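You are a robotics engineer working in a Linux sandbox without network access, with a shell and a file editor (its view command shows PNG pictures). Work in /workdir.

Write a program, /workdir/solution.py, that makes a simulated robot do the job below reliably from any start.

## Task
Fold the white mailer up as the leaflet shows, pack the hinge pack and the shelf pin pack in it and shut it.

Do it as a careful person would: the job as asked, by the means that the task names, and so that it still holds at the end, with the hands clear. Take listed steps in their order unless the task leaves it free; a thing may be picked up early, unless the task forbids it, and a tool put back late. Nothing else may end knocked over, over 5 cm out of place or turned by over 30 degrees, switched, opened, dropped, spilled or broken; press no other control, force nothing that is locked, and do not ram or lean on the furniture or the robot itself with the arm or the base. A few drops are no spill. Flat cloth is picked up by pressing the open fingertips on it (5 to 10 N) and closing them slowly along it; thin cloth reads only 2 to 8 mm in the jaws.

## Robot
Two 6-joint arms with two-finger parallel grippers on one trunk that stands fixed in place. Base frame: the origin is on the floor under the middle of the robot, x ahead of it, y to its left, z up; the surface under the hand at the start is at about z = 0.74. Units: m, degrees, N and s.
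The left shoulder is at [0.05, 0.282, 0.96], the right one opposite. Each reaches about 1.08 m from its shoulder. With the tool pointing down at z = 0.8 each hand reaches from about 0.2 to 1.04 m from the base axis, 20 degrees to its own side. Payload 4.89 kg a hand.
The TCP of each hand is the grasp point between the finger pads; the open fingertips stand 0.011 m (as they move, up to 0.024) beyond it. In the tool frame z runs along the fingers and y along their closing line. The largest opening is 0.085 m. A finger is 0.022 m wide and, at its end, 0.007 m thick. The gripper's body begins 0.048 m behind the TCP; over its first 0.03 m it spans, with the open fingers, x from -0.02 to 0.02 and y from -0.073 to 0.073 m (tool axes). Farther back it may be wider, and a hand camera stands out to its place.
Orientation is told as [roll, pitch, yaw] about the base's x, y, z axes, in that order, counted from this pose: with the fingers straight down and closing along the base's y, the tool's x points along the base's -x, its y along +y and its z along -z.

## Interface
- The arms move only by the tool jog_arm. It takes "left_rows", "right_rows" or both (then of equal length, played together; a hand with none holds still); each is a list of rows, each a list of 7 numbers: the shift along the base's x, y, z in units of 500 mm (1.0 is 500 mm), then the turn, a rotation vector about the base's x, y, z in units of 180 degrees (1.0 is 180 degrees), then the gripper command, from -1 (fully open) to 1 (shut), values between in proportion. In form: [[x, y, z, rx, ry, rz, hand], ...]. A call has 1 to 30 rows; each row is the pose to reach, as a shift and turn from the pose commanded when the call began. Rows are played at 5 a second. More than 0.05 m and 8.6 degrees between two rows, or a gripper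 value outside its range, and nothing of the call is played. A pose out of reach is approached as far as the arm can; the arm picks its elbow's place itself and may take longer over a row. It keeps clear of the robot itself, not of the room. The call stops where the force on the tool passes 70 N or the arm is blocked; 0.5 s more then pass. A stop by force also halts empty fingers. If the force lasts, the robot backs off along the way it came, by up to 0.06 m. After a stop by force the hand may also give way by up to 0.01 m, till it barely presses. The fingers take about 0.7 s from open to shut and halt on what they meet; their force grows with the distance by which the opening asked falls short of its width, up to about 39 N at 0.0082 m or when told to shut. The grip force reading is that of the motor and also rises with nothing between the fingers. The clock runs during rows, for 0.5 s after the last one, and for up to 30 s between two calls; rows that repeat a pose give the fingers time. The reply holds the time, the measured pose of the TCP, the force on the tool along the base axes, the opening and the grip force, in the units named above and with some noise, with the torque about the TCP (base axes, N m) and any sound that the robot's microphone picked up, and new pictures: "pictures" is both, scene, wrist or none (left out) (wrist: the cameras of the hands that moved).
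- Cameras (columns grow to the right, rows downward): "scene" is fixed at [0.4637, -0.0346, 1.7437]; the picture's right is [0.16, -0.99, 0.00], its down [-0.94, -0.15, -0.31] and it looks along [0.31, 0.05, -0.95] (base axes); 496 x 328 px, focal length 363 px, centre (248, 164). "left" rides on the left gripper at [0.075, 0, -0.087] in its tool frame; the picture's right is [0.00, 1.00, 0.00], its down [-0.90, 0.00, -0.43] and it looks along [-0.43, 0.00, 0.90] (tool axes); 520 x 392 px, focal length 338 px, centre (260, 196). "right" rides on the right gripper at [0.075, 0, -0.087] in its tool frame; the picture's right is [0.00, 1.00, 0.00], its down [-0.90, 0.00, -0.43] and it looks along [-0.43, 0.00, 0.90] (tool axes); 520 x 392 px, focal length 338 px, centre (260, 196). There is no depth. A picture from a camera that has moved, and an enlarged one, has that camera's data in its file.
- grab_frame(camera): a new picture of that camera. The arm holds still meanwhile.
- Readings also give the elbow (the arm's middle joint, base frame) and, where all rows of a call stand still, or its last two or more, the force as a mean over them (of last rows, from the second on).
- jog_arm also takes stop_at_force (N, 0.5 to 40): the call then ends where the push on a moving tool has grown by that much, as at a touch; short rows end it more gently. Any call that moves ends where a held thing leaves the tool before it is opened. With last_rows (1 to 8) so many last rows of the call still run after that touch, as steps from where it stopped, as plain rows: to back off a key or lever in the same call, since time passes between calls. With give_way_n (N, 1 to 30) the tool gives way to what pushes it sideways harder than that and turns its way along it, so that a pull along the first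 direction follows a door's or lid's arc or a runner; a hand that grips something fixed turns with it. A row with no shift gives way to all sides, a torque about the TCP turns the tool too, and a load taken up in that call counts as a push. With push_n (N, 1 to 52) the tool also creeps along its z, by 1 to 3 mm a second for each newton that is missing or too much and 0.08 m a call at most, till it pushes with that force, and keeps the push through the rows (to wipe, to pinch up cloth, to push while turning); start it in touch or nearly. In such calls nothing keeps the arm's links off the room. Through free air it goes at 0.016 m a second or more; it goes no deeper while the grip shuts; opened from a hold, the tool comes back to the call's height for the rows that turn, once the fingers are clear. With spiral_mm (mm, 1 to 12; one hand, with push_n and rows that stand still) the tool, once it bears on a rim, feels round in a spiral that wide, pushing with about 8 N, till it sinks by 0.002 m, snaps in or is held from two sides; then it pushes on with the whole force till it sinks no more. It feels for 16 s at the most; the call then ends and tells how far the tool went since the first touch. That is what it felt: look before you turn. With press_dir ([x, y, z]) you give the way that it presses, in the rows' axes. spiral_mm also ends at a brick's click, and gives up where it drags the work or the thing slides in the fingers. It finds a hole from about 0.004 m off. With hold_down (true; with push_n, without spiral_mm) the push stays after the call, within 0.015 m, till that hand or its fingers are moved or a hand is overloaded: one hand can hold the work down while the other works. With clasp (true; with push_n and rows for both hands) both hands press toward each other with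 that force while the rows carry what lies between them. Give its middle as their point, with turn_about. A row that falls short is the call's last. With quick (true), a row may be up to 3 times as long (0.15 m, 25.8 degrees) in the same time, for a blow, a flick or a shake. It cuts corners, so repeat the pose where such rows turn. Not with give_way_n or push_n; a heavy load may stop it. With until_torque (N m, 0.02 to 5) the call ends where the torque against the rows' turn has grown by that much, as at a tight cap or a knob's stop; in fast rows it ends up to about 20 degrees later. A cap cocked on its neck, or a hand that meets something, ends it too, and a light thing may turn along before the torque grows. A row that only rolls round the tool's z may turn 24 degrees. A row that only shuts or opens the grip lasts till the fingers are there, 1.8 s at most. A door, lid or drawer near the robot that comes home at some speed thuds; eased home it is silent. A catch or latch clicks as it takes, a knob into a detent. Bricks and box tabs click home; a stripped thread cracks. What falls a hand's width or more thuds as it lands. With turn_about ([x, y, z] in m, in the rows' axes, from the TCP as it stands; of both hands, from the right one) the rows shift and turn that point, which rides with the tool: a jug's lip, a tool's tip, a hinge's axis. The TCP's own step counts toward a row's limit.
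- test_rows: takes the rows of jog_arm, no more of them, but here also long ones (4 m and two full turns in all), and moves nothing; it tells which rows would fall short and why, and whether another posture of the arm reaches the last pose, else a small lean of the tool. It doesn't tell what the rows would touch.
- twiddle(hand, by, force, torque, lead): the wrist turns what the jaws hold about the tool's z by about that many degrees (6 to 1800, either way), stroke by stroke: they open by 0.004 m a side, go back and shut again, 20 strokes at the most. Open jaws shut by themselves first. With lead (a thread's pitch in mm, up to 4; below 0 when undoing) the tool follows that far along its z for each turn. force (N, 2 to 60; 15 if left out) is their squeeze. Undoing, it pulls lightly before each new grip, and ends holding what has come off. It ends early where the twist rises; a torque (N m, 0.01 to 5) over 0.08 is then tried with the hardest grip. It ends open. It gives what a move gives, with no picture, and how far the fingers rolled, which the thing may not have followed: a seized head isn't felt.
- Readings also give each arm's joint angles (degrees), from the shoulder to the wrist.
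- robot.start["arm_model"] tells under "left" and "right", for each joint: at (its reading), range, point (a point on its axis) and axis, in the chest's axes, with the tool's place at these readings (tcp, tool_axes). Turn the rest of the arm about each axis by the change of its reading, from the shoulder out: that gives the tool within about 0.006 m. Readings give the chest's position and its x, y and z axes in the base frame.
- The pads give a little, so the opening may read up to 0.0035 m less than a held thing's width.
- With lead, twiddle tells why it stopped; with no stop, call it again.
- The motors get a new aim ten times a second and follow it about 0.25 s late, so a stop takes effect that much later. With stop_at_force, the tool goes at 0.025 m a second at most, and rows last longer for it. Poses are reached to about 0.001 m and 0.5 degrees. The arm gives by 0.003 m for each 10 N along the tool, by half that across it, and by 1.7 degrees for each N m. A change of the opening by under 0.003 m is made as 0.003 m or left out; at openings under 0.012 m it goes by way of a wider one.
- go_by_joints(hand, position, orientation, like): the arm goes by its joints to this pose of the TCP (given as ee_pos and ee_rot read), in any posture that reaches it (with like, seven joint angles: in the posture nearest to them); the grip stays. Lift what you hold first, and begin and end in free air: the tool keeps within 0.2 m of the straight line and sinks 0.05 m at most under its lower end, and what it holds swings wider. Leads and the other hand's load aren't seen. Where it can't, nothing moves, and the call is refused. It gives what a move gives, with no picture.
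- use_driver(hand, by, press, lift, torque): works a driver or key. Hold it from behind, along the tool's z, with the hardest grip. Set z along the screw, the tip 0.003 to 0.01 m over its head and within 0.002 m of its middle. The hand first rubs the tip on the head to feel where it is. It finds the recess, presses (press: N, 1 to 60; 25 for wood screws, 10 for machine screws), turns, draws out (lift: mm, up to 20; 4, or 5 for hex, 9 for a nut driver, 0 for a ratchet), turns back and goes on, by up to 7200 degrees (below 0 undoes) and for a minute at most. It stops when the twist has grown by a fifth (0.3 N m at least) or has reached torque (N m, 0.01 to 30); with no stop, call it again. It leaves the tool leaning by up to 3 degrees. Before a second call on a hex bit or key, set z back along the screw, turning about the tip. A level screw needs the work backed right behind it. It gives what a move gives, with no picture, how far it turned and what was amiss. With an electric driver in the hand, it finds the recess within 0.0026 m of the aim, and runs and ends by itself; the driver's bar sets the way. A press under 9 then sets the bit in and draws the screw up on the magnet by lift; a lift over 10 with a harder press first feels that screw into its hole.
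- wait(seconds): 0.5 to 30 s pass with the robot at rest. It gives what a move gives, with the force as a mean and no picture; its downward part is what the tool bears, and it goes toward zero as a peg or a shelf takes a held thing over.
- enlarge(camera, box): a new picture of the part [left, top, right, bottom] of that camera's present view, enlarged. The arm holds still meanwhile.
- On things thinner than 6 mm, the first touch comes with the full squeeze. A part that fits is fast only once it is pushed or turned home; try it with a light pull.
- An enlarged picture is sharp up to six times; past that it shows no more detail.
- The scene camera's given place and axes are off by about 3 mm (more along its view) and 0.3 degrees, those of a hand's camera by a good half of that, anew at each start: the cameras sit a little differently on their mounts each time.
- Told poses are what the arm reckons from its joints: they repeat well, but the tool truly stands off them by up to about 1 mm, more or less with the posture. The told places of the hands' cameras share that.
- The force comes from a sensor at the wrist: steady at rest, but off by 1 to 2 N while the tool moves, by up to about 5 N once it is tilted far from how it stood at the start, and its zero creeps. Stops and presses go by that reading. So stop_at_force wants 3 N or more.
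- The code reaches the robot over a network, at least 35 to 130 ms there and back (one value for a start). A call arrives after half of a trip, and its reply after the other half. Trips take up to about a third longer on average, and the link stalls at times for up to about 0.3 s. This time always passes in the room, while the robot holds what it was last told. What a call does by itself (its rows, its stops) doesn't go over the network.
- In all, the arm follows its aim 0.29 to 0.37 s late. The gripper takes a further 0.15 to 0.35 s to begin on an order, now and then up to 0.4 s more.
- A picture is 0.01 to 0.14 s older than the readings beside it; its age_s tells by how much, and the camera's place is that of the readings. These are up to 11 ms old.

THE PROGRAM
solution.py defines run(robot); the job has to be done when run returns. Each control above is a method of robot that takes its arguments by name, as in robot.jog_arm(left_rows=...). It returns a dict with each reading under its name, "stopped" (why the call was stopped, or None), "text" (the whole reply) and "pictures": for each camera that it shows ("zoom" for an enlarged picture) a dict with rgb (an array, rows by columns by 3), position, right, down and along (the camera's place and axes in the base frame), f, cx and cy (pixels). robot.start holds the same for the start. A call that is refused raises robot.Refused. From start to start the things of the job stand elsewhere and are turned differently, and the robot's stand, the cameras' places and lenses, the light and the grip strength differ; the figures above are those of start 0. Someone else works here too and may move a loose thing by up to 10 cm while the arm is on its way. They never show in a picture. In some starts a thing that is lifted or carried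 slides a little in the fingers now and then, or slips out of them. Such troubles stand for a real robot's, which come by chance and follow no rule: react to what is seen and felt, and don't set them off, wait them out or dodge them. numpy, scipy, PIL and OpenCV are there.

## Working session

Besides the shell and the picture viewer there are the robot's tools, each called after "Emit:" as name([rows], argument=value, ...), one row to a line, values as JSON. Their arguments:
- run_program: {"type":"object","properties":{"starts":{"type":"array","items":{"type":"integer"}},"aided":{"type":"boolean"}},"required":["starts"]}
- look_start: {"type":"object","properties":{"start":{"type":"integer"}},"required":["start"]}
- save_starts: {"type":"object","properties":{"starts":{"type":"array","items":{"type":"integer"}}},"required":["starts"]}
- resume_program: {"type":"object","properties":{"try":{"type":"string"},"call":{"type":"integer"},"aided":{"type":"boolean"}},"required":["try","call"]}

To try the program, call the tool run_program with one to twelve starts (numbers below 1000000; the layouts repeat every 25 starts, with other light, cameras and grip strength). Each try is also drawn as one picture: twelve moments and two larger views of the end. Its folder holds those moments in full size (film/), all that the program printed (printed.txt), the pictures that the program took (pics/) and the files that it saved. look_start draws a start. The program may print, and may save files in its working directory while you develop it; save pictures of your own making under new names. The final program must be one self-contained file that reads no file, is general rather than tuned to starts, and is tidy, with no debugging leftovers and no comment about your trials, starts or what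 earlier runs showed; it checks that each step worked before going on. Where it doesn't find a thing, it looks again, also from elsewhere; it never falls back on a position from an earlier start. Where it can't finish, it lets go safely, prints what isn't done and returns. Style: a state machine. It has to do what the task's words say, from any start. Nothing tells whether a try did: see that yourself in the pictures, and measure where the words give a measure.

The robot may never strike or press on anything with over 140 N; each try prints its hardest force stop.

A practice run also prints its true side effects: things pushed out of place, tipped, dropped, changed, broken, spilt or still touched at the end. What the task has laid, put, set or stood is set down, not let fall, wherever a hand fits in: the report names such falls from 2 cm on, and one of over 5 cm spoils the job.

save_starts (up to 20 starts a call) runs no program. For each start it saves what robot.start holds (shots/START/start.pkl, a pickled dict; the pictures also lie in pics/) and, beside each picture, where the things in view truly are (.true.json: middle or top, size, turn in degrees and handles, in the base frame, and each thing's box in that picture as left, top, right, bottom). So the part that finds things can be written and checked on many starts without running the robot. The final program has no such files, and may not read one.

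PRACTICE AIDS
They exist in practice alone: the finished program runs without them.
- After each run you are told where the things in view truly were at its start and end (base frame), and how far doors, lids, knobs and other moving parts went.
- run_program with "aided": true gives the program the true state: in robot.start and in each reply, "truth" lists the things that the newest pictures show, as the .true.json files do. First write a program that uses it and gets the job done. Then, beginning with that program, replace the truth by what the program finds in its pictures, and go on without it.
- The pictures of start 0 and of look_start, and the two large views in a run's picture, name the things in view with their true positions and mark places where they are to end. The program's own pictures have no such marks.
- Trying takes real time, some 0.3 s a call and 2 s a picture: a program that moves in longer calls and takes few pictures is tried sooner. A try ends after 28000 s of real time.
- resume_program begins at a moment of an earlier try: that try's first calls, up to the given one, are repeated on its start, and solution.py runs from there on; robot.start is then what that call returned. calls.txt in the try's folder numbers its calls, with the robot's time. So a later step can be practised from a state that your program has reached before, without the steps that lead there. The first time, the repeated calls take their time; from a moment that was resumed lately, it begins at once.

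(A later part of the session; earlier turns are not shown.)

```bash
cd /workdir && wc -l src/*.py && cat mk.sh && cat src/d_folds.py
```

```text
  155 src/a_geo.py
  343 src/b_vision.py
  208 src/c_arms.py
  263 src/d_folds.py
  532 src/e_job.py
 1501 total
#!/bin/bash
cd /workdir
if [ -z "$1" ]; then cat src/*.py > solution.py; else cat src/*.py dev/overlay.py dev/$1.py > solution.py; fi
python3 -m py_compile solution.py
# ---------------------------------------------------------------- the folds, in the mailer's frame
# Card springs back by two fifths of a fold, so each crease is bent well past its right angle and held there.

def behind_lid(angle, slant):
    """The right hand behind the lid, while that is still in line with the back wall."""
    axes = leaning(np.interp(angle, [25, 60, 120], [56, 45, 30]), np.interp(angle, [25, 70], [slant, 0]), 12)
    c, s = cos_sin(angle)
    radius, u = np.interp(angle, [115, 145], [175, 140]), np.interp(angle, [115, 145], [70, 45])
    return pushing(V(u, HALF_DEPTH + radius * c, CARD / 2 + radius * s), V(0, -s, c), axes, V(1, 0, 0), 19)


def fold_back_wall(arms, angle):
    """Pressing on the overhanging front rocks the lid up, so that a finger can get under it."""
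    slant = np.interp(arms.origin[0], [700, 770], [0, -10])
    holding, rocking = leaning(65, -97, -7), leaning(35, -125)
    if angle < 12:
        axes = behind_lid(14, slant)[1]
        low, on_card = bulk(axes) + 3, CARD + bulk(rocking)
        arms.move_both({-1: [to((-25, -92, 60), rocking, 0), to((-25, -92, on_card + 3))],
                        1: [to((150, 60, 170), axes, 0), to((110, 228, 80)), to((110, 228, low))]})
        arms.move(-1, [to((-25, -92, on_card - 8))] + STILL, 20)
        arms.move(1, [to((70, 228, low))], 200)
        arms.move(-1, [to((-25, -92, on_card + 6), speed=60), to((-15, -70, 40)), to((0, -24, 40), holding)])
    else:
        tip, axes, *_ = behind_lid(angle - 10, slant)
        arms.move_both({-1: [to((0, -24, 40), holding, 0)],
                        1: [to((200, tip[1], 220), axes, 0), to((170, *tip[1:])), to(tip)]})
    arms.hold_down(-1, 0, -24, holding)
    arms.move(1, [behind_lid(a, slant) for a in (20, 30, 45, 60, 75, 90, 105, 120, 130, 140, 146) if a > angle], 150)
    arms.wait(6)
    back = [behind_lid(a, slant) for a in (130, 115, 100, 85, 72)]
    arms.move(1, back + [to(back[-1][0] + (70, 0, 20))], 200)
    arms.lift_off(-1, (0, 0, 15))


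def behind_front_wall(angle, first_tilt):
    axes = leaning(np.interp(angle, [30, 60, 110], [first_tilt, 38, 24]),
                   np.interp(angle, [30, 60, 110], [-135, -145, -180]))
    c, s = cos_sin(angle)
    up_the_wall = V(0, -c, s)
    point = V(-26, -HALF_DEPTH, CARD / 2) + up_the_wall * np.interp(angle, [60, 120], [38, 42])
    return pushing(point, V(0, s, c), axes, up_the_wall, 10)


def fold_front_wall(arms, angle):
    """The front wall overhangs the table, so the left hand lifts it from below; near the trunk it leans less."""
    tilt = np.interp(arms.origin[0], [575, 615], [42, 48])
    holding = RY(28) @ DOWN
    start = max(0, angle - 12)
    tip, axes, *_ = behind_front_wall(start, tilt)
    tip = tip - (0, 0, 4)
    arms.move_both({-1: [to((-45, -130, 70), axes, 0)], 1: [to((70, 5, 150), holding, 0), to((40, 15, 60))]})
    arms.hold_down(1, 30, 20, holding)
    arms.move(-1, [to((tip[0] - 8, -130, tip[2])), to(tip, speed=100)], 150)
    way = [a for a in (0, 15, 30, 45, 60, 75, 90, 105, 120, 130, 136, 142) if a >= start]
    arms.move(-1, [behind_front_wall(a, tilt) for a in way], 70)
    arms.wait(6)
    back = [behind_front_wall(a, tilt) for a in (130, 115, 100, 85, 70)]
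    arms.move(-1, back + [to(back[-1][0] + (0, -5, 35))], 100)
    arms.lift_off(1, (10, 0, 20))


def take_front_wall(arms, s, angle, height, place):
    """Hand s holds the front wall upright and slides the mailer to a place. The other hand gets ready."""
    top, there = (-HALF_DEPTH - radius * cos_sin(angle)[0] for radius in (45, height))
    axes, ready = leaning(20, 90 - 90 * s, 90 * s), to((-170 * s, -20, 150), RY(-45 * s) @ DOWN, 0)
    arms.move_both({s: [to((60 * s, top, 110), axes, 32), to((45 * s, top, 70))], -s: [ready]})
    if arms.move(s, [to((30 * s, there, height))], stop_at_force=15):
        raise Failed('the fingers did not get astride the front wall')
    holding = V(30 * s, -HALF_DEPTH, height)
    arms.move(s, [to(opening=0)] + STILL * 2 + [to(holding)] + STILL, 100)
    if not 1.5 < arms.opening(s) < 5.5:
        raise Failed('the front wall is not between the fingers')
    arms.work_at(place.origin(), place.yaw)
    arms.move_both({s: [to(holding, axes), to(holding - (0, 0, 1.5))] + STILL, -s: [ready]}, 100)


def leave_front_wall(arms, s):
    tip = arms.pose(s)[0]
    arms.move(s, [to(tip + (0, 0, 1.5)), to(opening=30), to(), to(tip + (20 * s, 0, 55)),
                  to(tip + (80 * s, 0, 85), opening=0)], 200)


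def behind_ear(s, end, angle, wall_lean):
    """end is -1 for the front ear, 1 for the back one; its wall leans outward by wall_lean."""
    wall = RX(-end * wall_lean)
    c, sn = cos_sin(angle)
    point = V(s * EAR_CREASE, end * HALF_DEPTH, CARD / 2) + wall @ V(34 * s * c, -34 * end * sn, 16)
    return pushing(point, wall @ V(-s * sn, -end * c, 0), RY(45 * s) @ DOWN)


def fold_ear(arms, s, end, wall_lean):
    tip, axes, *_ = behind_ear(s, end, -12, wall_lean)
    arms.move(s, [to((185 * s, 0, 90), axes, 0), to((185 * s, 10 * end, 30)), to((185 * s, *tip[1:])), to(tip)], 200)
    arms.move(s, [behind_ear(s, end, angle, wall_lean) for angle in range(0, 166, 15)], 100)
    arms.wait(2)
    back = [behind_ear(s, end, angle, wall_lean) for angle in (145, 125, 105, 85)]
    arms.move(s, back + [to(back[-1][0] + (40 * s, 0, 5)), to((185 * s, 0, 60))], 120)


def square_walls(arms, s):
    """Hand s grips both ears of its side and draws them down, which sets the front and back wall upright."""
    u = EAR_CREASE * s
    arms.move(s, [to((140 * s, -20, 90), RX(30) @ DOWN, 26), to((u, -18, 75)), to((u, 11, 27), speed=80), to(),
                  to(opening=0)] + STILL * 3, 200)
    if not 1.5 < arms.opening(s) < 10:
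        raise Failed('the ears are not between the fingers')
    arms.move(s, [to((u, 9, 14)), to((u, 5, 2)), to((u, 4.5, -4))] + STILL * 3, 15)
    # The front ear has to slide between the pads, which takes more of a push where the grip is strong.
    missing = arms.tip(s)[2] - 9
    if missing > 1.5:
        arms.move(s, [to((u, 4, -4 - min(missing + 1, 10)))] + STILL * 4, 10)
    arms.move(s, [to((u, 4.5, arms.tip(s)[2] - 1))] + STILL)
    if arms.tip(s)[2] > 14:
        raise Failed('the back wall did not come upright')


ASTRIDE = RX(48) @ DOWN     # astride a side wall; pushed down, the palm bears on the wall's top


def behind_outer_wall(s, angle):
    c, sn = cos_sin(angle)
    outward = V(s * c, 0, sn)
    return pushing(V(s * HALF_WIDTH, -5, CARD / 2) + 92 * outward, V(-s * sn, 0, c),
                   RY(s * np.interp(angle, [20, 100], [48, 25])) @ DOWN, outward, 19)


def behind_inner_wall(s, angle):
    c, sn = cos_sin(angle)
    point = V(s * (HALF_WIDTH - 4 * angle / 90 - 39 * sn), angle / 4 - 5, 54.4 + 39 * c)
    axes = RY(s * np.interp(angle, [10, 70], [25, 0])) @ RX(np.interp(angle, [10, 80], [0, 48])) @ DOWN
    return pushing(point, V(-s * c, 0, -sn), axes)


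def jaws(s, inner, outer, z, speed=None):
    """Astride side s, with the pads at these distances from the mailer's middle."""
    return to((s * (inner + outer) / 2, np.interp(z, [30, 60], [26, 15]), z), ASTRIDE, outer - inner, speed)


def raise_side(arms, s):
    """The other hand rocks the mailer so that hand s gets under its side, which it lifts and bends over the ears."""
    arms.follow(-s)
    tip, axes, _ = arms.pose(-s)
    pivot, rock = V(-100 * s, 0, 0), RY(-11 * s)
    arms.move_both({-s: [to(pivot + rock @ (tip + (0, 0, 2) - pivot), rock @ axes)],
                    s: [to((200 * s, -5, 110), RY(48 * s) @ DOWN, 0), to((240 * s, -5, 60)), to((240 * s, -5, 14))]}, 200)
    arms.move(s, [to((188 * s, -5, 14))], 200)
    arms.move_both({-s: [to(tip, axes)], s: [behind_outer_wall(s, 25)]}, 60)
    arms.move(s, [behind_outer_wall(s, angle) for angle in (40, 55, 70, 85, 100)], 100)
    arms.move(s, [behind_inner_wall(s, angle) for angle in (20, 35, 50, 65, 80)], 60)
    inner, _, z = arms.pose(s)[0] * (s, 1, 1)
    arms.move(s, [jaws(s, inner, inner + 52, z)] + STILL, 14)
    # From here on the wall's top holds the ears down, and the front and back wall must be free to make way for it.
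    arms.move(-s, [to(opening=26)] + STILL * 2)
    arms.move(s, [jaws(s, inner, inner + 52, 47, 40)])


def catch_side(arms, s):
    """Gets astride a side that has sprung back: the lower finger sets it upright, the higher one comes down inside."""
    arms.move(s, [to((150 * s, -5, 110), RY(30 * s) @ ASTRIDE, 70), to((122 * s, 18, 75))])
    arms.move(s, [to((118 * s, 20, 55)), to((76 * s, 20, 55)), jaws(s, 57, 109, 47)], 40)


def lock_side(arms, s):
    """Squeezes the inner wall against the outer one and pushes it down until its tab clicks into the slot."""
    u = EAR_CREASE * s
    for _ in range(3):
        clicks = arms.clicks
        arms.move(s, [jaws(s, 60, 103, 33), jaws(s, 64, 102, 22)], 25)
        arms.move(s, [jaws(s, 84, 101, 24, 15), to((u, 26, 26), opening=0, speed=10)] + STILL * 3)
        if arms.opening(s) < 11:
            arms.move(s, [to((u, 26, 3))] + STILL * 2, 20)
            arms.move(s, [to(opening=20)] + STILL * 2)
            arms.move(s, [to((u, 26, 3))] + STILL * 2, 15)
        arms.move(s, [to((u, 26, 25), opening=26)], 40)
        if arms.clicks > clicks:
            return
    arms.move(s, [jaws(s, 57, 125, 40), jaws(s, 57, 125, 110)], 35)
    raise Failed(f'the {SIDES[s]} tab did not click home')


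def take_side_wall(arms, s):
    arms.move(s, [to((EAR_CREASE * s, 15, 25)), to(opening=0)] + STILL * 3, 100)
    if not 6 < arms.opening(s) < 12:
        raise Failed(f'the {SIDES[s]} wall is not between the fingers')


def leave_side_wall(arms, s):
    arms.follow(s)
    tip = arms.pose(s)[0]
    arms.move(s, [to(opening=26), to(), to(tip + (0, -30, 60)), to(tip + (60 * s, -30, 95), opening=0)], 200)


def behind_wing(s, angle, lid):
    """The lid gives way to the push, and the finger follows it."""
    c, sn = cos_sin(angle)
    leaned = RX(lid + 10 * c * np.clip(angle / 20, 0, 1))
    point = LID_CREASE + leaned @ V(s * (WING_CREASE + 33 * c), -33 * sn, 52)
    return pushing(point, leaned @ V(-s * sn, -c, 0), RY(50 * s) @ RX(np.interp(angle, [90, 165], [0, 12])) @ DOWN)


def fold_wing(arms, s, lid):
    tip, axes, *_ = behind_wing(s, -15, lid)
    arms.move(s, [to((175 * s, 0, 115), axes, 0), to((175 * s, *tip[1:])), to(tip)], 200)
    arms.move(s, [behind_wing(s, angle, lid) for angle in range(0, 166, 15)], 100)
    arms.wait(5)
    back = [behind_wing(s, angle, lid) for angle in (145, 125, 105, 85)]
    arms.move(s, back + [to(back[-1][0] + (50 * s, 0, 5))], 100)


def on_tuck_flap(lid, flap):
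    turned = RX(lid + flap)
    return to(LID_CREASE + RX(lid) @ V(-40, 0, LID_DEPTH) + turned @ V(0, 0, 24), turned @ RY(-22) @ RZ(-90) @ DOWN)


def fold_tuck_flap(arms, lid, flap):
    """The left hand grips the flap and turns it; the lid is leaned back meanwhile to leave the hand room."""
    tip, axes, *_ = on_tuck_flap(lid, flap)
    arms.move(-1, [to((-150, 0, 230), axes, 40), to(tip - 55 * axes[:, 2]), to(tip, speed=100), to(opening=0)]
              + STILL * 3, 200)
    if not 1.5 < arms.opening(-1) < 5.5:
        raise Failed('the tuck flap is not between the fingers')
    way = (0, 15), (0, 30), (-3, 45), (-8, 60), (-15, 75), (-22, 90), (-30, 105), (-38, 118)
    arms.move(-1, [on_tuck_flap(*angles) for angles in way if angles[1] > flap], 100)
    arms.wait(4)
    way = (-25, 100), (-10, 85), (5, 72), (12, 66), (5, 66)
    arms.move(-1, [on_tuck_flap(*angles) for angles in way] + [to(opening=30), to()], 100)
    tip, axes, _ = arms.pose(-1)
    arms.move(-1, [to(tip - 45 * axes[:, 2])], 200)


def over_tuck_crease(lid, flap, down_the_flap=30, tilt=0):
    """The open fingers astride the tuck flap's crease: one tip on the flap, the other on the lid."""
    closing, flap_back, lid_back = (RX(angle)[:, 1] for angle in (tilt, lid + flap, lid))
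    front = LID_CREASE + RX(lid) @ V(0, 0, LID_DEPTH) + RX(lid + flap) @ V(0, CARD / 2, down_the_flap)
    front[2] += max(0, 6.5 * flap_back @ closing) / max(flap_back[2], 0.3)
    opening = min(46, ((LID_CREASE - front) @ lid_back + CARD / 2) / (closing @ lid_back))
    return to(front + closing * opening / 2, RX(tilt) @ RZ(-90) @ DOWN, opening)


def on_lid(lid, from_crease=20, opening=40):
    """The rear one of the open fingers on the lid."""
    return to(LID_CREASE + RX(lid) @ V(0, CARD / 2, LID_DEPTH - from_crease) - (0, opening / 2, 0),
              RZ(-90) @ DOWN, opening)


def shut_lid(arms, lid):
    """The left hand brings the lid down and steers the flap inside the front wall; the right one backs the box."""
    backing = RZ(23) @ RY(55) @ RZ(179) @ DOWN
    round_the_side = [to((190, -20, 150), RY(20) @ DOWN, 0), to((190, 60, 110), RY(30) @ RZ(-90) @ DOWN),
                      to((160, 86, 80), backing), to((30, 80, 30))]
    arms.move(1, round_the_side + [to((30, HALF_DEPTH + bulk(backing, V(0, 1, 0)), 30), speed=60)])
    way = [step for step in ((-10, 55), (0, 65), (10, 72), (20, 75), (30, 75), (40, 75)) if step[0] > lid - 22]
    way = [over_tuck_crease(*step, tilt=np.interp(step[0], [-10, 20], [10, 0])) for step in way + [(50, 76)]]
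    arms.move(-1, [to((-30, -20, 235), way[0][1], 46), to(way[0][0] + (0, 0, 25))], 200)
    arms.move(-1, way + STILL, 60)
    arms.move(-1, [over_tuck_crease(*step) for step in ((50, 92, 29, 8), (50, 113, 28, 16), (58, 115, 27, 22))] + STILL, 25)
    arms.move(-1, [over_tuck_crease(*step) for step in ((64, 114, 25, 25), (71, 107, 23, 25))] + STILL, 25)
    arms.move(-1, [on_lid(73, 25)] + [on_lid(angle) for angle in (80, 86, 90, 93)] + STILL * 5, 25)
    arms.move(-1, [to(arms.pose(-1)[0] + (0, 0, 25), speed=25), to((-60, -60, 200))])
    arms.move(1, round_the_side[::-1])
```

```bash
cd /workdir && cat src/e_job.py
```

```text
# ---------------------------------------------------------------- the job

OVERHANGING, SETTLED = 68, 100      # from the table's edge to the middle of the base, at first and later
FARTHEST = 775                      # the x up to which a hand gets behind the box
PACK_PLACES = {'hinge pack': V(-28, 4, CARD), 'shelf pin pack': V(29, 4, CARD)}
SPRUNG_SIDE = {'outer wall': 52, 'wall top': 50, 'inner wall': 68}      # bent over, but not locked
STEPS = {'back_wall': 'raising the back wall', 'front_wall': 'raising the front wall', 'ears': 'folding the ears in',
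         'side_walls': 'locking the side walls', 'pack': 'packing the packs', 'flaps': "folding the lid's flaps",
         'shut': 'shutting the lid'}


class Job:
    """Each state looks at what is still to do, does a part of it, and names the next state."""

    def __init__(self, robot):
        self.arms = Arms(robot)
        self.z, self.edge, self.ends = TABLE_Z, None, {}
        self.table_colours, self.mounts = {}, {}
        self.mailer, self.packs, self.packed = None, {}, set()
        self.views, self.doubtful, self.fixed = [], [], set()
        self.tries, self.held = {}, None
        self.to_do = dict(STEPS)

    # ------------------------------------------------------------ looking

    def view(self, camera, box=None):
        if box is None:
            picture = self.arms.call('grab_frame', camera=camera)['pictures'][camera]
        else:
            picture = self.arms.call('enlarge', camera=camera, box=box)['pictures']['zoom']
        view = View(camera, picture, self.arms.grippers(camera), self.table_colours.get(camera))
        view.remount(self.mounts.get(camera, np.zeros(6)))
        self.table_colours.setdefault(camera, view.table_colour)
        return view

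    def raise_hands(self, goals):
        """Lifts the hands over everything on the table and takes them to their goals."""
        arms, ways = self.arms, {}
        height = 250 if self.mailer and self.mailer.get('back wall') > 5 else 60
        for s in goals:
            u, v, z = arms.pose(s)[0]
            ways[s] = [to((u, v, z + 50)), to((u, v, max(z + 50, height)), RX(20) @ DOWN)] if z < height - 10 else []
        try:
            arms.move_both({s: ways[s] + [goal] for s, goal in goals.items()})
        except OutOfReach:
            for s, goal in goals.items():
                for waypoint in ways[s] + [goal]:
                    with suppress(OutOfReach):
                        arms.move(s, [waypoint])

    def look(self, eye, target, roll=0):
        """Both hands' views; eye and target are those of the right hand, and the left one mirrors them."""
        self.raise_hands({s: looking(V(*eye) * (s, 1, 1), V(*target) * (s, 1, 1), roll * s) for s in SIDES})
        return [self.view(side) for side in SIDES.values()]

    def at_table(self, x=0):
        self.arms.work_at((x, 0, self.z), -90)

    def at_mailer(self):
        self.arms.work_at(self.mailer.origin(), self.mailer.yaw)

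    def overview(self):
        """The fixed camera's view, with the arms out of its way."""
        self.at_table()
        self.raise_hands({s: to((480 * s, 380, 300), DOWN, 0) for s in SIDES})
        return self.view('scene')

    def on_table(self, x, y):
        """Whether a place is on the table and not in the box."""
        c, s = cos_sin(self.mailer.yaw)
        dx, dy = x - self.mailer.x, y - self.mailer.y
        in_box = (abs(c * dx + s * dy) < HALF_WIDTH) & (abs(c * dy - s * dx) < HALF_DEPTH) & bool(self.fixed)
        return (x > self.edge) & (x < self.edge + 560) & (y < self.ends[-1]) & (y > -self.ends[1]) & ~in_box

    def look_at_mailer(self, attempt):
        """One hand looks from nearer the robot than the other, so that no wall is edge-on to both."""
        if self.mailer.get('back wall') > 5:
            self.at_mailer()
            eyes = (((-130, -250, 350), (130, -120, 380)), ((-200, -110, 450), (200, -260, 420)))[attempt]
            goals = {s: looking(V(*eye), (10 * s, 10, 40)) for s, eye in zip(SIDES, eyes)}
        else:
            self.at_table(self.edge + OVERHANGING)
            eye = ((120, -30, 430), (200, -90, 470))[attempt]
            goals = {s: looking(V(*eye) * (s, 1, 1), (20 * s, 60, 0)) for s in SIDES}
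        self.raise_hands(goals)
        return [self.view(side) for side in SIDES.values()]

    def find_mailer(self, views, mailer):
        """Searches the whole table for a mailer that is folded like the given one."""
        guesses = search_mailer(views, mailer.changed({'x': 760, 'y': 0, 'yaw': -90}), 300, 180, 14)
        guesses = [fit_mailer(views, guess, {'x': 20, 'y': 20, 'yaw': 10}, (6, 3, 2)) for guess in guesses]
        best = max(guesses, key=lambda guess: surplus(views, guess))
        if surplus(views, best) < 10:
            raise Failed('the mailer is not seen on the table')
        self.mailer = best

    def inspect(self):
        """Measures the mailer anew, unless nothing has been touched since the last look."""
        for attempt in range(0 if self.views else 2):
            views = self.look_at_mailer(attempt)
            found = recognise(views, self.mailer, self.doubtful, self.fixed)
            if found:
                self.mailer, self.views, self.doubtful = found, views, []
                break
        if not self.views:
            self.begin('finding the mailer')
            self.find_mailer([self.overview()], self.mailer)
            return self.inspect()
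        self.at_mailer()
        return self.mailer

    def begin(self, task, limit=4, folds=None):
        """Counts a try at a task, and notes the angles that it should leave."""
        self.tries[task] = self.tries.get(task, 0) + 1
        if self.tries[task] > limit:
            raise GivenUp(f'{task} did not succeed in {limit} tries')
        self.views = []
        if folds:
            self.expect(folds)

    def expect(self, folds):
        self.mailer = self.mailer.changed(folds)
        self.doubtful = list(dict.fromkeys([*self.doubtful, *folds]))
        self.fixed -= set(folds)

    def fix(self, creases):
        """Notes that these creases are locked at a right angle."""
        self.fixed.update(creases)
        self.mailer = self.mailer.changed(dict.fromkeys(self.fixed, 90))
        self.doubtful = [name for name in self.doubtful if name not in self.fixed]

    def seek_pack(self, name):
        """Looks for a pack all over the table: with the fixed camera, then with those of the hands."""
        scene = self.overview()
        for spot in find_spots(scene, self.z, self.on_table):
            half = V(90, 60) * scene.f / np.linalg.norm(spot - scene.eye)
            middle = np.clip(scene.project(spot), half, 2 * scene.centre - half)
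            self.note_packs([self.view('scene', [*map(float, middle - half), *map(float, middle + half)])])
            if len(self.packs) + len(self.packed) == len(PACKS):
                return
        self.at_table(self.edge)
        for u, v in ((400, 90), (400, 270), (140, 270), (140, 90)):
            if name not in self.packs:
                self.note_packs(self.look((u, min(v - 110, FARTHEST - 30 - self.edge), 370), (u, v, 0)))
        if name not in self.packs:
            raise Failed(f'the {name} is not seen on the table')

    def note_packs(self, views):
        for name in PACKS:
            for view in views:
                if name not in self.packs and name not in self.packed:
                    pack = find_pack(view, name, self.z, self.on_table)
                    if pack:
                        self.packs[name] = pack

    # ------------------------------------------------------------ handling the packs

    def grasp_for(self, s, pack, any_way):
        """A grip within reach: (yaw of its frame, tilt, width). It is across the pack unless any_way allows more."""
        heading = np.degrees(np.arctan2(pack.foot[1] + 330 * s, pack.foot[0]))
        for quarter in (0, 1) if any_way else (0,):
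            yaw = heading - 90 + wrap(pack.yaw + 90 * quarter - heading, 180)
            self.arms.work_at(pack.foot, yaw)
            for tilt in (15, 30):
                tip, axes, *_ = self.grip(tilt)
                if self.arms.reaches(s, [to(tip - 130 * axes[:, 2], axes), to(tip + (0, 6, 0)), to(tip + (0, 6, 35))]):
                    return yaw, tilt, pack.size[1 - quarter]
        return None

    @staticmethod
    def grip(tilt, lift=0, opening=None):
        """The hand round a pack whose foot is at the origin, or so far above it."""
        axes = RX(tilt) @ DOWN
        return to(V(0, 2, bulk(axes) + 4.5 + lift), axes, opening)

    def pick(self, s, name, any_way):
        """Lifts a pack, looking at it twice on the way down; gives the grip's tilt and width."""
        arms, pack = self.arms, self.packs.pop(name)
        grasp = self.grasp_for(s, pack, any_way)
        if not grasp:
            raise Failed(f'the {name} is out of reach')
        yaw, tilt, width = grasp
        tip, axes, *_ = self.grip(tilt)
        arms.move(s, [to(tip + (0, -60, 240), axes, WIDE)])
        for distance in (130, 50):
            arms.move(s, [to(tip - distance * axes[:, 2])])
            seen = find_pack(self.view(SIDES[s]), name, self.z, self.on_table)
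            if not seen or np.linalg.norm(seen.foot - pack.foot) > 25 or abs(wrap(seen.yaw - pack.yaw, 180)) > 20:
                if seen:
                    self.packs[name] = seen
                raise Failed(f'the {name} is no longer where it was')
            yaw, pack = yaw + wrap(seen.yaw - pack.yaw, 180), seen
            arms.work_at(pack.foot, yaw)
        opening = min(WIDE, width + 26)
        arms.move(s, [to(tip + (0, -3, 22), axes, opening)] + STILL)
        if arms.move(s, [to(tip)], stop_at_force=8):
            raise Failed(f'the fingers met something beside the {name}')
        arms.move(s, [to(opening=width - 4), to(), to(opening=0)] + STILL * 3)
        self.held = s, tilt, pack.foot, yaw
        self.carry(s, name, width, [self.grip(tilt, 25)])
        return tilt, width

    def carry(self, s, name, width, waypoints):
        for way in (None, waypoints):
            if way:
                self.arms.move(s, way, 150)
            if abs(self.arms.opening(s) - width + 1) > 6:
                raise Failed(f'the {name} is not between the fingers')

    def set_down(self, s, name, tilt, width):
        """Lowers the pack on to the origin until it bears there, and lets go."""
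        arms = self.arms
        self.carry(s, name, width, [self.grip(tilt, 25)])
        arms.move(s, [self.grip(tilt, -4)], stop_at_force=4)
        tip, axes, _ = arms.pose(s)
        self.held = None
        arms.move(s, [to(opening=width + 8)] + STILL * 3)
        arms.move(s, [to(tip - 30 * axes[:, 2], speed=80), to(tip - 90 * axes[:, 2])])

    def move_aside(self, name):
        """Lays a pack beside the place of work, lengthwise along x."""
        s = -1 if self.packs[name].foot[1] > 0 else 1
        place = self.free_place(s, name)
        tilt, width = self.pick(s, name, any_way=True)
        self.arms.work_at(place, -90 if width < PACKS[name][0] else -90 - 90 * s)
        self.set_down(s, name, tilt, width)
        seen = find_pack(self.view(SIDES[s]), name, self.z, self.on_table)
        if seen:
            self.packs[name] = seen

    def swept_outline(self):
        """Points of the mailer's outline on its way to the place of work."""
        axes, shifts = self.mailer.placed()
        outline = np.einsum('kij,kj->ki', axes[RIM_PANEL, :, :2], RIM_PLACE) + shifts[RIM_PANEL]
        return np.vstack([outline + t * self.way_to_edge() for t in np.linspace(0, 1, 6)])[:, :2]

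    def way_to_edge(self):
        middle = self.mailer.origin() + RZ(self.mailer.yaw) @ BLANK_MIDDLE
        return V(self.edge + OVERHANGING + BLANK_MIDDLE[1], 0, self.z) - middle

    def in_the_way(self, place, margin):
        return abs(place[1]) < 290 + margin or np.linalg.norm(self.swept_outline() - place[:2], axis=1).min() < margin

    def free_place(self, s, name):
        for out in (385, 420, 455, 490):
            for back in (110, 170, 230, 60):
                place = V(self.edge + back, -s * out, self.z)
                if (out < self.ends[s] - 50 and not self.in_the_way(place, 75)
                        and all(np.linalg.norm(pack.foot - place) > 110
                                for pack in self.packs.values() if pack.name != name)):
                    return place
        raise Failed('there is no free place for a pack')

    # ------------------------------------------------------------ the states

    def survey(self):
        self.begin('finding the mailer and the table')
        views = [self.overview()]
        if self.tries['finding the mailer and the table'] > 1:
            views = self.look((150, 520, 500), (50, 700, 0))
        self.find_mailer(views, Mailer(0, 0, 0, self.z))
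        edge = find_table_edge(views[0], self.z)
        if edge is None:
            raise Failed('the edge of the table is not seen')
        self.at_table(edge)
        sides = self.look((400, 30, 430), (400, 85, 0))
        edges = [find_table_edge(view, self.z, edge - 70, edge + 80) for view in sides]
        if None in edges or np.ptp(edges) > 10:
            raise Failed('the edge of the table is not seen from both hands')
        self.edge = np.mean(edges)
        self.ends = {s: find_table_end(view, self.z, self.edge, s) for s, view in zip(SIDES, sides)}
        self.note_packs(sides)
        return self.make_room

    def make_room(self):
        for name in PACKS:
            if name not in self.packs:
                self.begin('finding the packs', 8)
                self.seek_pack(name)
        for name, pack in self.packs.items():
            if self.in_the_way(pack.foot, 60):
                self.begin(f'moving the {name} aside', 6)
                self.move_aside(name)
                return self.make_room
        return self.align

    def align(self):
        """Slides the blank under two fingertips until its front wall overhangs the table's edge."""
        arms, mailer = self.arms, self.inspect()
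        way, twist = self.way_to_edge(), wrap(-90 - mailer.yaw)
        if abs(twist) < 2 and abs(way[0]) < 4 and abs(way[1]) < 15:
            return self.back_wall if self.mounts else self.calibrate
        self.begin('sliding the blank to the edge', 20)
        # The fingers slip on the card, so it follows them by about half.
        twist = np.clip(twist / 0.45, -120, 120) if np.linalg.norm(way) < 70 else 0
        way *= min(1 / 0.55, 90 / np.linalg.norm(way))
        middle, apart = (V(0, 0, 0), 125) if mailer.get('back wall') > 20 else (BLANK_MIDDLE, 90)
        arms.work_at(mailer.origin() + RZ(mailer.yaw) @ middle, -90)
        axes = {s: RY(22 * s) @ RX(12) @ DOWN for s in SIDES}
        on_card = CARD + bulk(axes[1])

        def finger(s, part, z):
            return way @ arms.axes * (part - 0.22) + RZ(twist * (part - 0.5)) @ V(apart * s, 0, 0) + (0, 0, z)

        arms.move_both({s: [to(finger(s, 0, 60), axes[s], 0), to(finger(s, 0, on_card + 3))] for s in SIDES})
        arms.move_both({s: STILL * 4 for s in SIDES}, push_n=6, press_dir=[0, 0, -1])
        heights = {s: arms.tip(s)[2] for s in SIDES}
        parts = np.linspace(0, 1, int(abs(twist) / 12) + 3)[1:]
        arms.move_both({s: [to(finger(s, part, heights[s])) for part in parts] + STILL for s in SIDES}, 60,
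                       push_n=6, press_dir=[0, 0, -1], stop_at_force=25)
        arms.move_both({s: [to(arms.pose(s)[0] + (0, 0, 20))] for s in SIDES})
        yaw = mailer.yaw + 0.45 * twist
        x, y, _ = arms.origin + 0.55 * way - RZ(yaw) @ middle
        self.mailer = mailer.changed({'x': x, 'y': y, 'yaw': yaw})
        return self.align

    def calibrate(self):
        """The flat blank, seen from two places by each hand, shows how the cameras really sit."""
        self.inspect()
        views = self.views + self.look((230, 40, 270), (120, 40, 0), 80)
        mounts = dict.fromkeys(SIDES.values())
        mailer = fit_mailer(views, self.mailer, {'x': 20, 'y': 20, 'yaw': 10}, mounts=mounts)
        expected, seen = agreement(views, mailer)
        if seen < 0.85 * expected:
            self.begin('checking the cameras')
            return self.align
        self.mailer, self.mounts = mailer, mounts
        edges = [find_table_edge(view, self.z, self.edge - 25, self.edge + 25) for view in views]
        self.edge = np.median([edge for edge in edges if edge] or [self.edge])
        return self.back_wall

    def overhangs(self):
        return abs(self.mailer.x - self.edge - OVERHANGING) < 8 and abs(wrap(self.mailer.yaw + 90)) < 5

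    def back_wall(self):
        angle = self.inspect().get('back wall')
        if angle > 65:
            return self.front_wall
        if angle < 12 and not self.overhangs():
            return self.align
        self.begin('raising the back wall', folds={'back wall': 80})
        self.mailer.angles.setdefault('lid', 0)
        fold_back_wall(self.arms, angle)
        return self.back_wall

    def front_wall(self):
        angle = self.inspect().get('front wall')
        if angle > 62:
            return self.ears
        if angle < 25 and not self.overhangs():
            return self.align
        self.begin('raising the front wall', folds={'front wall': 80})
        fold_front_wall(self.arms, angle)
        return self.front_wall

    def hold_front_wall(self, s, y=None):
        """Takes the mailer by its front wall, and brings it back from the table's edge to where both hands reach it."""
        mailer = self.mailer
        place = mailer.changed({'x': min(self.edge + SETTLED, FARTHEST), 'yaw': np.clip(mailer.yaw, -93, -87),
                                'y': np.clip(mailer.y, -15, 15) if y is None else y})
        take_front_wall(self.arms, s, mailer.get('front wall'), 33 if self.packed else 26, place)
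        self.mailer = place

    def settled(self):
        return -20 < self.mailer.x - min(self.edge + SETTLED, FARTHEST) < 10 and abs(wrap(self.mailer.yaw + 90)) < 7

    def slide_box(self, y):
        self.begin('sliding the box', 6)
        s = -1 if y > self.mailer.y else 1
        self.hold_front_wall(s, y)
        leave_front_wall(self.arms, s)

    def ears(self):
        mailer = self.inspect()
        for s in (1, -1):
            ears = {f'{SIDES[s]} {name} ear': end for name, end in (('back', 1), ('front', -1))}
            ears = {name: end for name, end in ears.items() if mailer.get(name) < 72}
            if ears:
                self.begin(f'folding the {SIDES[s]} ears in', folds=dict.fromkeys(ears, 90))
                self.hold_front_wall(-s)
                for end in ears.values():
                    fold_ear(self.arms, s, end, 90 - mailer.get('back wall') if end > 0 else 0)
                leave_front_wall(self.arms, -s)
                return self.ears
        return self.side_walls

    def side_walls(self):
        arms, mailer = self.arms, self.inspect()
        loose = [s for s in (1, -1) if f'{SIDES[s]} inner wall' not in self.fixed
                 or mailer.get(f'{SIDES[s]} outer wall') < 80]
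        if not loose:
            self.fix(name for name in PANELS if name.endswith(('wall', 'ear')))
            return self.pack
        self.begin('folding the side walls')
        s = loose[0]
        if len(loose) == 2:
            self.hold_front_wall(s)
            self.expect({'back wall': 80})
            square_walls(arms, -s)
            leave_front_wall(arms, s)
        else:
            arms.move(-s, [to((-EAR_CREASE * s, -40, 100), ASTRIDE, 26)])
            take_side_wall(arms, -s)
        for s in loose:
            outer, top, inner = folds = [f'{SIDES[s]} {name}' for name in SPRUNG_SIDE]
            self.expect(dict(zip(folds, SPRUNG_SIDE.values())))
            (catch_side if mailer.get(outer) > 25 else raise_side)(arms, s)
            lock_side(arms, s)
            self.expect({outer: 90, 'front wall': 90, 'back wall': 90})
            self.fix([top, inner])
            if s != loose[-1]:
                take_side_wall(arms, s)
            leave_side_wall(arms, -s)
        leave_side_wall(arms, s)
        return self.side_walls

    def pack(self):
        arms, mailer = self.arms, self.inspect()
        self.packed = {name for name in PACKS if max(area_in_box(view, name, mailer) for view in self.views) > 100}
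        for name, place in PACK_PLACES.items():
            if name in self.packed:
                self.packs.pop(name, None)
                continue
            if name not in self.packs:
                self.begin('finding the packs', 8)
                self.seek_pack(name)
                return self.pack
            y = self.packs[name].foot[1]
            s = -1 if y > mailer.y else 1
            short_of_room = s * (np.clip(y + 290 * s, -200, 200) - mailer.y)
            if short_of_room > 15 or not self.settled():
                self.slide_box(mailer.y + s * max(short_of_room, 0))
                return self.pack
            self.begin(f'packing the {name}', 6)
            tilt, width = self.pick(s, name, any_way=False)
            arms.work_at(mailer.origin() + RZ(mailer.yaw) @ place, mailer.yaw)
            tip, axes, *_ = self.grip(tilt)
            beside = 170 * s - place[0]
            clear_of_the_wing = to(tip + (arms.pose(s)[0][0], -12, 25), axes)
            self.carry(s, name, width, [clear_of_the_wing, to(tip + (beside + 25 * s, -12, 25)), to(tip + (beside, -12, 70))])
            self.carry(s, name, width, [to(tip + (0, -5, 70)), to(tip + (0, 0, 60))])
            self.set_down(s, name, tilt, width)
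            return self.pack
        return self.flaps

    def flaps(self):
        arms, mailer = self.arms, self.inspect()
        lid = mailer.get('back wall') + mailer.get('lid') - 90
        for s in (1, -1):
            name = f'{SIDES[s]} lid wing'
            if mailer.get(name) < 86:
                self.begin(f'folding the {name}', folds={name: 95})
                self.hold_front_wall(-s)
                fold_wing(arms, s, lid)
                leave_front_wall(arms, -s)
                return self.flaps
        if mailer.get('tuck flap') < 50:
            self.begin('folding the tuck flap', folds={'tuck flap': 63})
            self.hold_front_wall(1)
            fold_tuck_flap(arms, lid, mailer.get('tuck flap'))
            leave_front_wall(arms, 1)
            return self.flaps
        return self.shut

    def shut(self):
        lid = self.inspect().get('lid')
        if lid > 85:
            return None
        if lid < 20 and (abs(self.mailer.y) > 30 or not self.settled()):
            self.slide_box(0)
            return self.shut
        self.begin('shutting the lid', folds={'lid': 91, 'tuck flap': 88})
        shut_lid(self.arms, lid)
        return self.shut

    # ------------------------------------------------------------ the machine

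    def put_back(self):
        """Lowers a pack that is still between the fingers on to the place that it was taken from."""
        arms, (s, tilt, foot, yaw), self.held = self.arms, self.held, None
        if arms.opening(s) > 12:
            arms.move(s, [to((*arms.pose(s)[0][:2], 85))])
            arms.work_at(foot, yaw)
            arms.move(s, [self.grip(tilt, 75), self.grip(tilt, 30)], 150)
            arms.move(s, [self.grip(tilt, -4)], stop_at_force=4)

    def let_go(self):
        """Opens the fingers a little and draws both hands back along them."""
        arms, self.views = self.arms, []
        for s in SIDES:
            arms.follow(s)
        if self.held:
            with suppress(Failed):
                self.put_back()
        for s in SIDES:
            tip, axes, _ = arms.pose(s)
            if tip[2] < 240:
                with suppress(Failed):
                    arms.move(s, [to(opening=min(WIDE, arms.opening(s) + 20))] + STILL * 2
                              + [to(tip - 70 * axes[:, 2], speed=100)])

    def stand_clear(self):
        self.let_go()
        self.at_table()
        with suppress(Failed):
            self.raise_hands({s: to((300 * s, 450, 350), DOWN) for s in SIDES})

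    def work(self):
        state, troubles = self.survey, 0
        while state:
            try:
                following = state()
            except (Failed, ValueError, cv2.error) as trouble:
                troubles += 1
                print(f'In "{state.__name__}", {trouble}.')
                if troubles > 14:
                    raise GivenUp('too many steps went wrong')
                self.let_go()
            else:
                if following not in (state, self.align):
                    self.to_do.pop(state.__name__, None)
                state = following


def run(robot):
    job = Job(robot)
    try:
        job.work()
        print('The mailer is folded, packed and shut.')
    except GivenUp as reason:
        job.stand_clear()
        print(f'Given up, since {reason}. Not done: {", ".join(job.to_do.values())}.')
```

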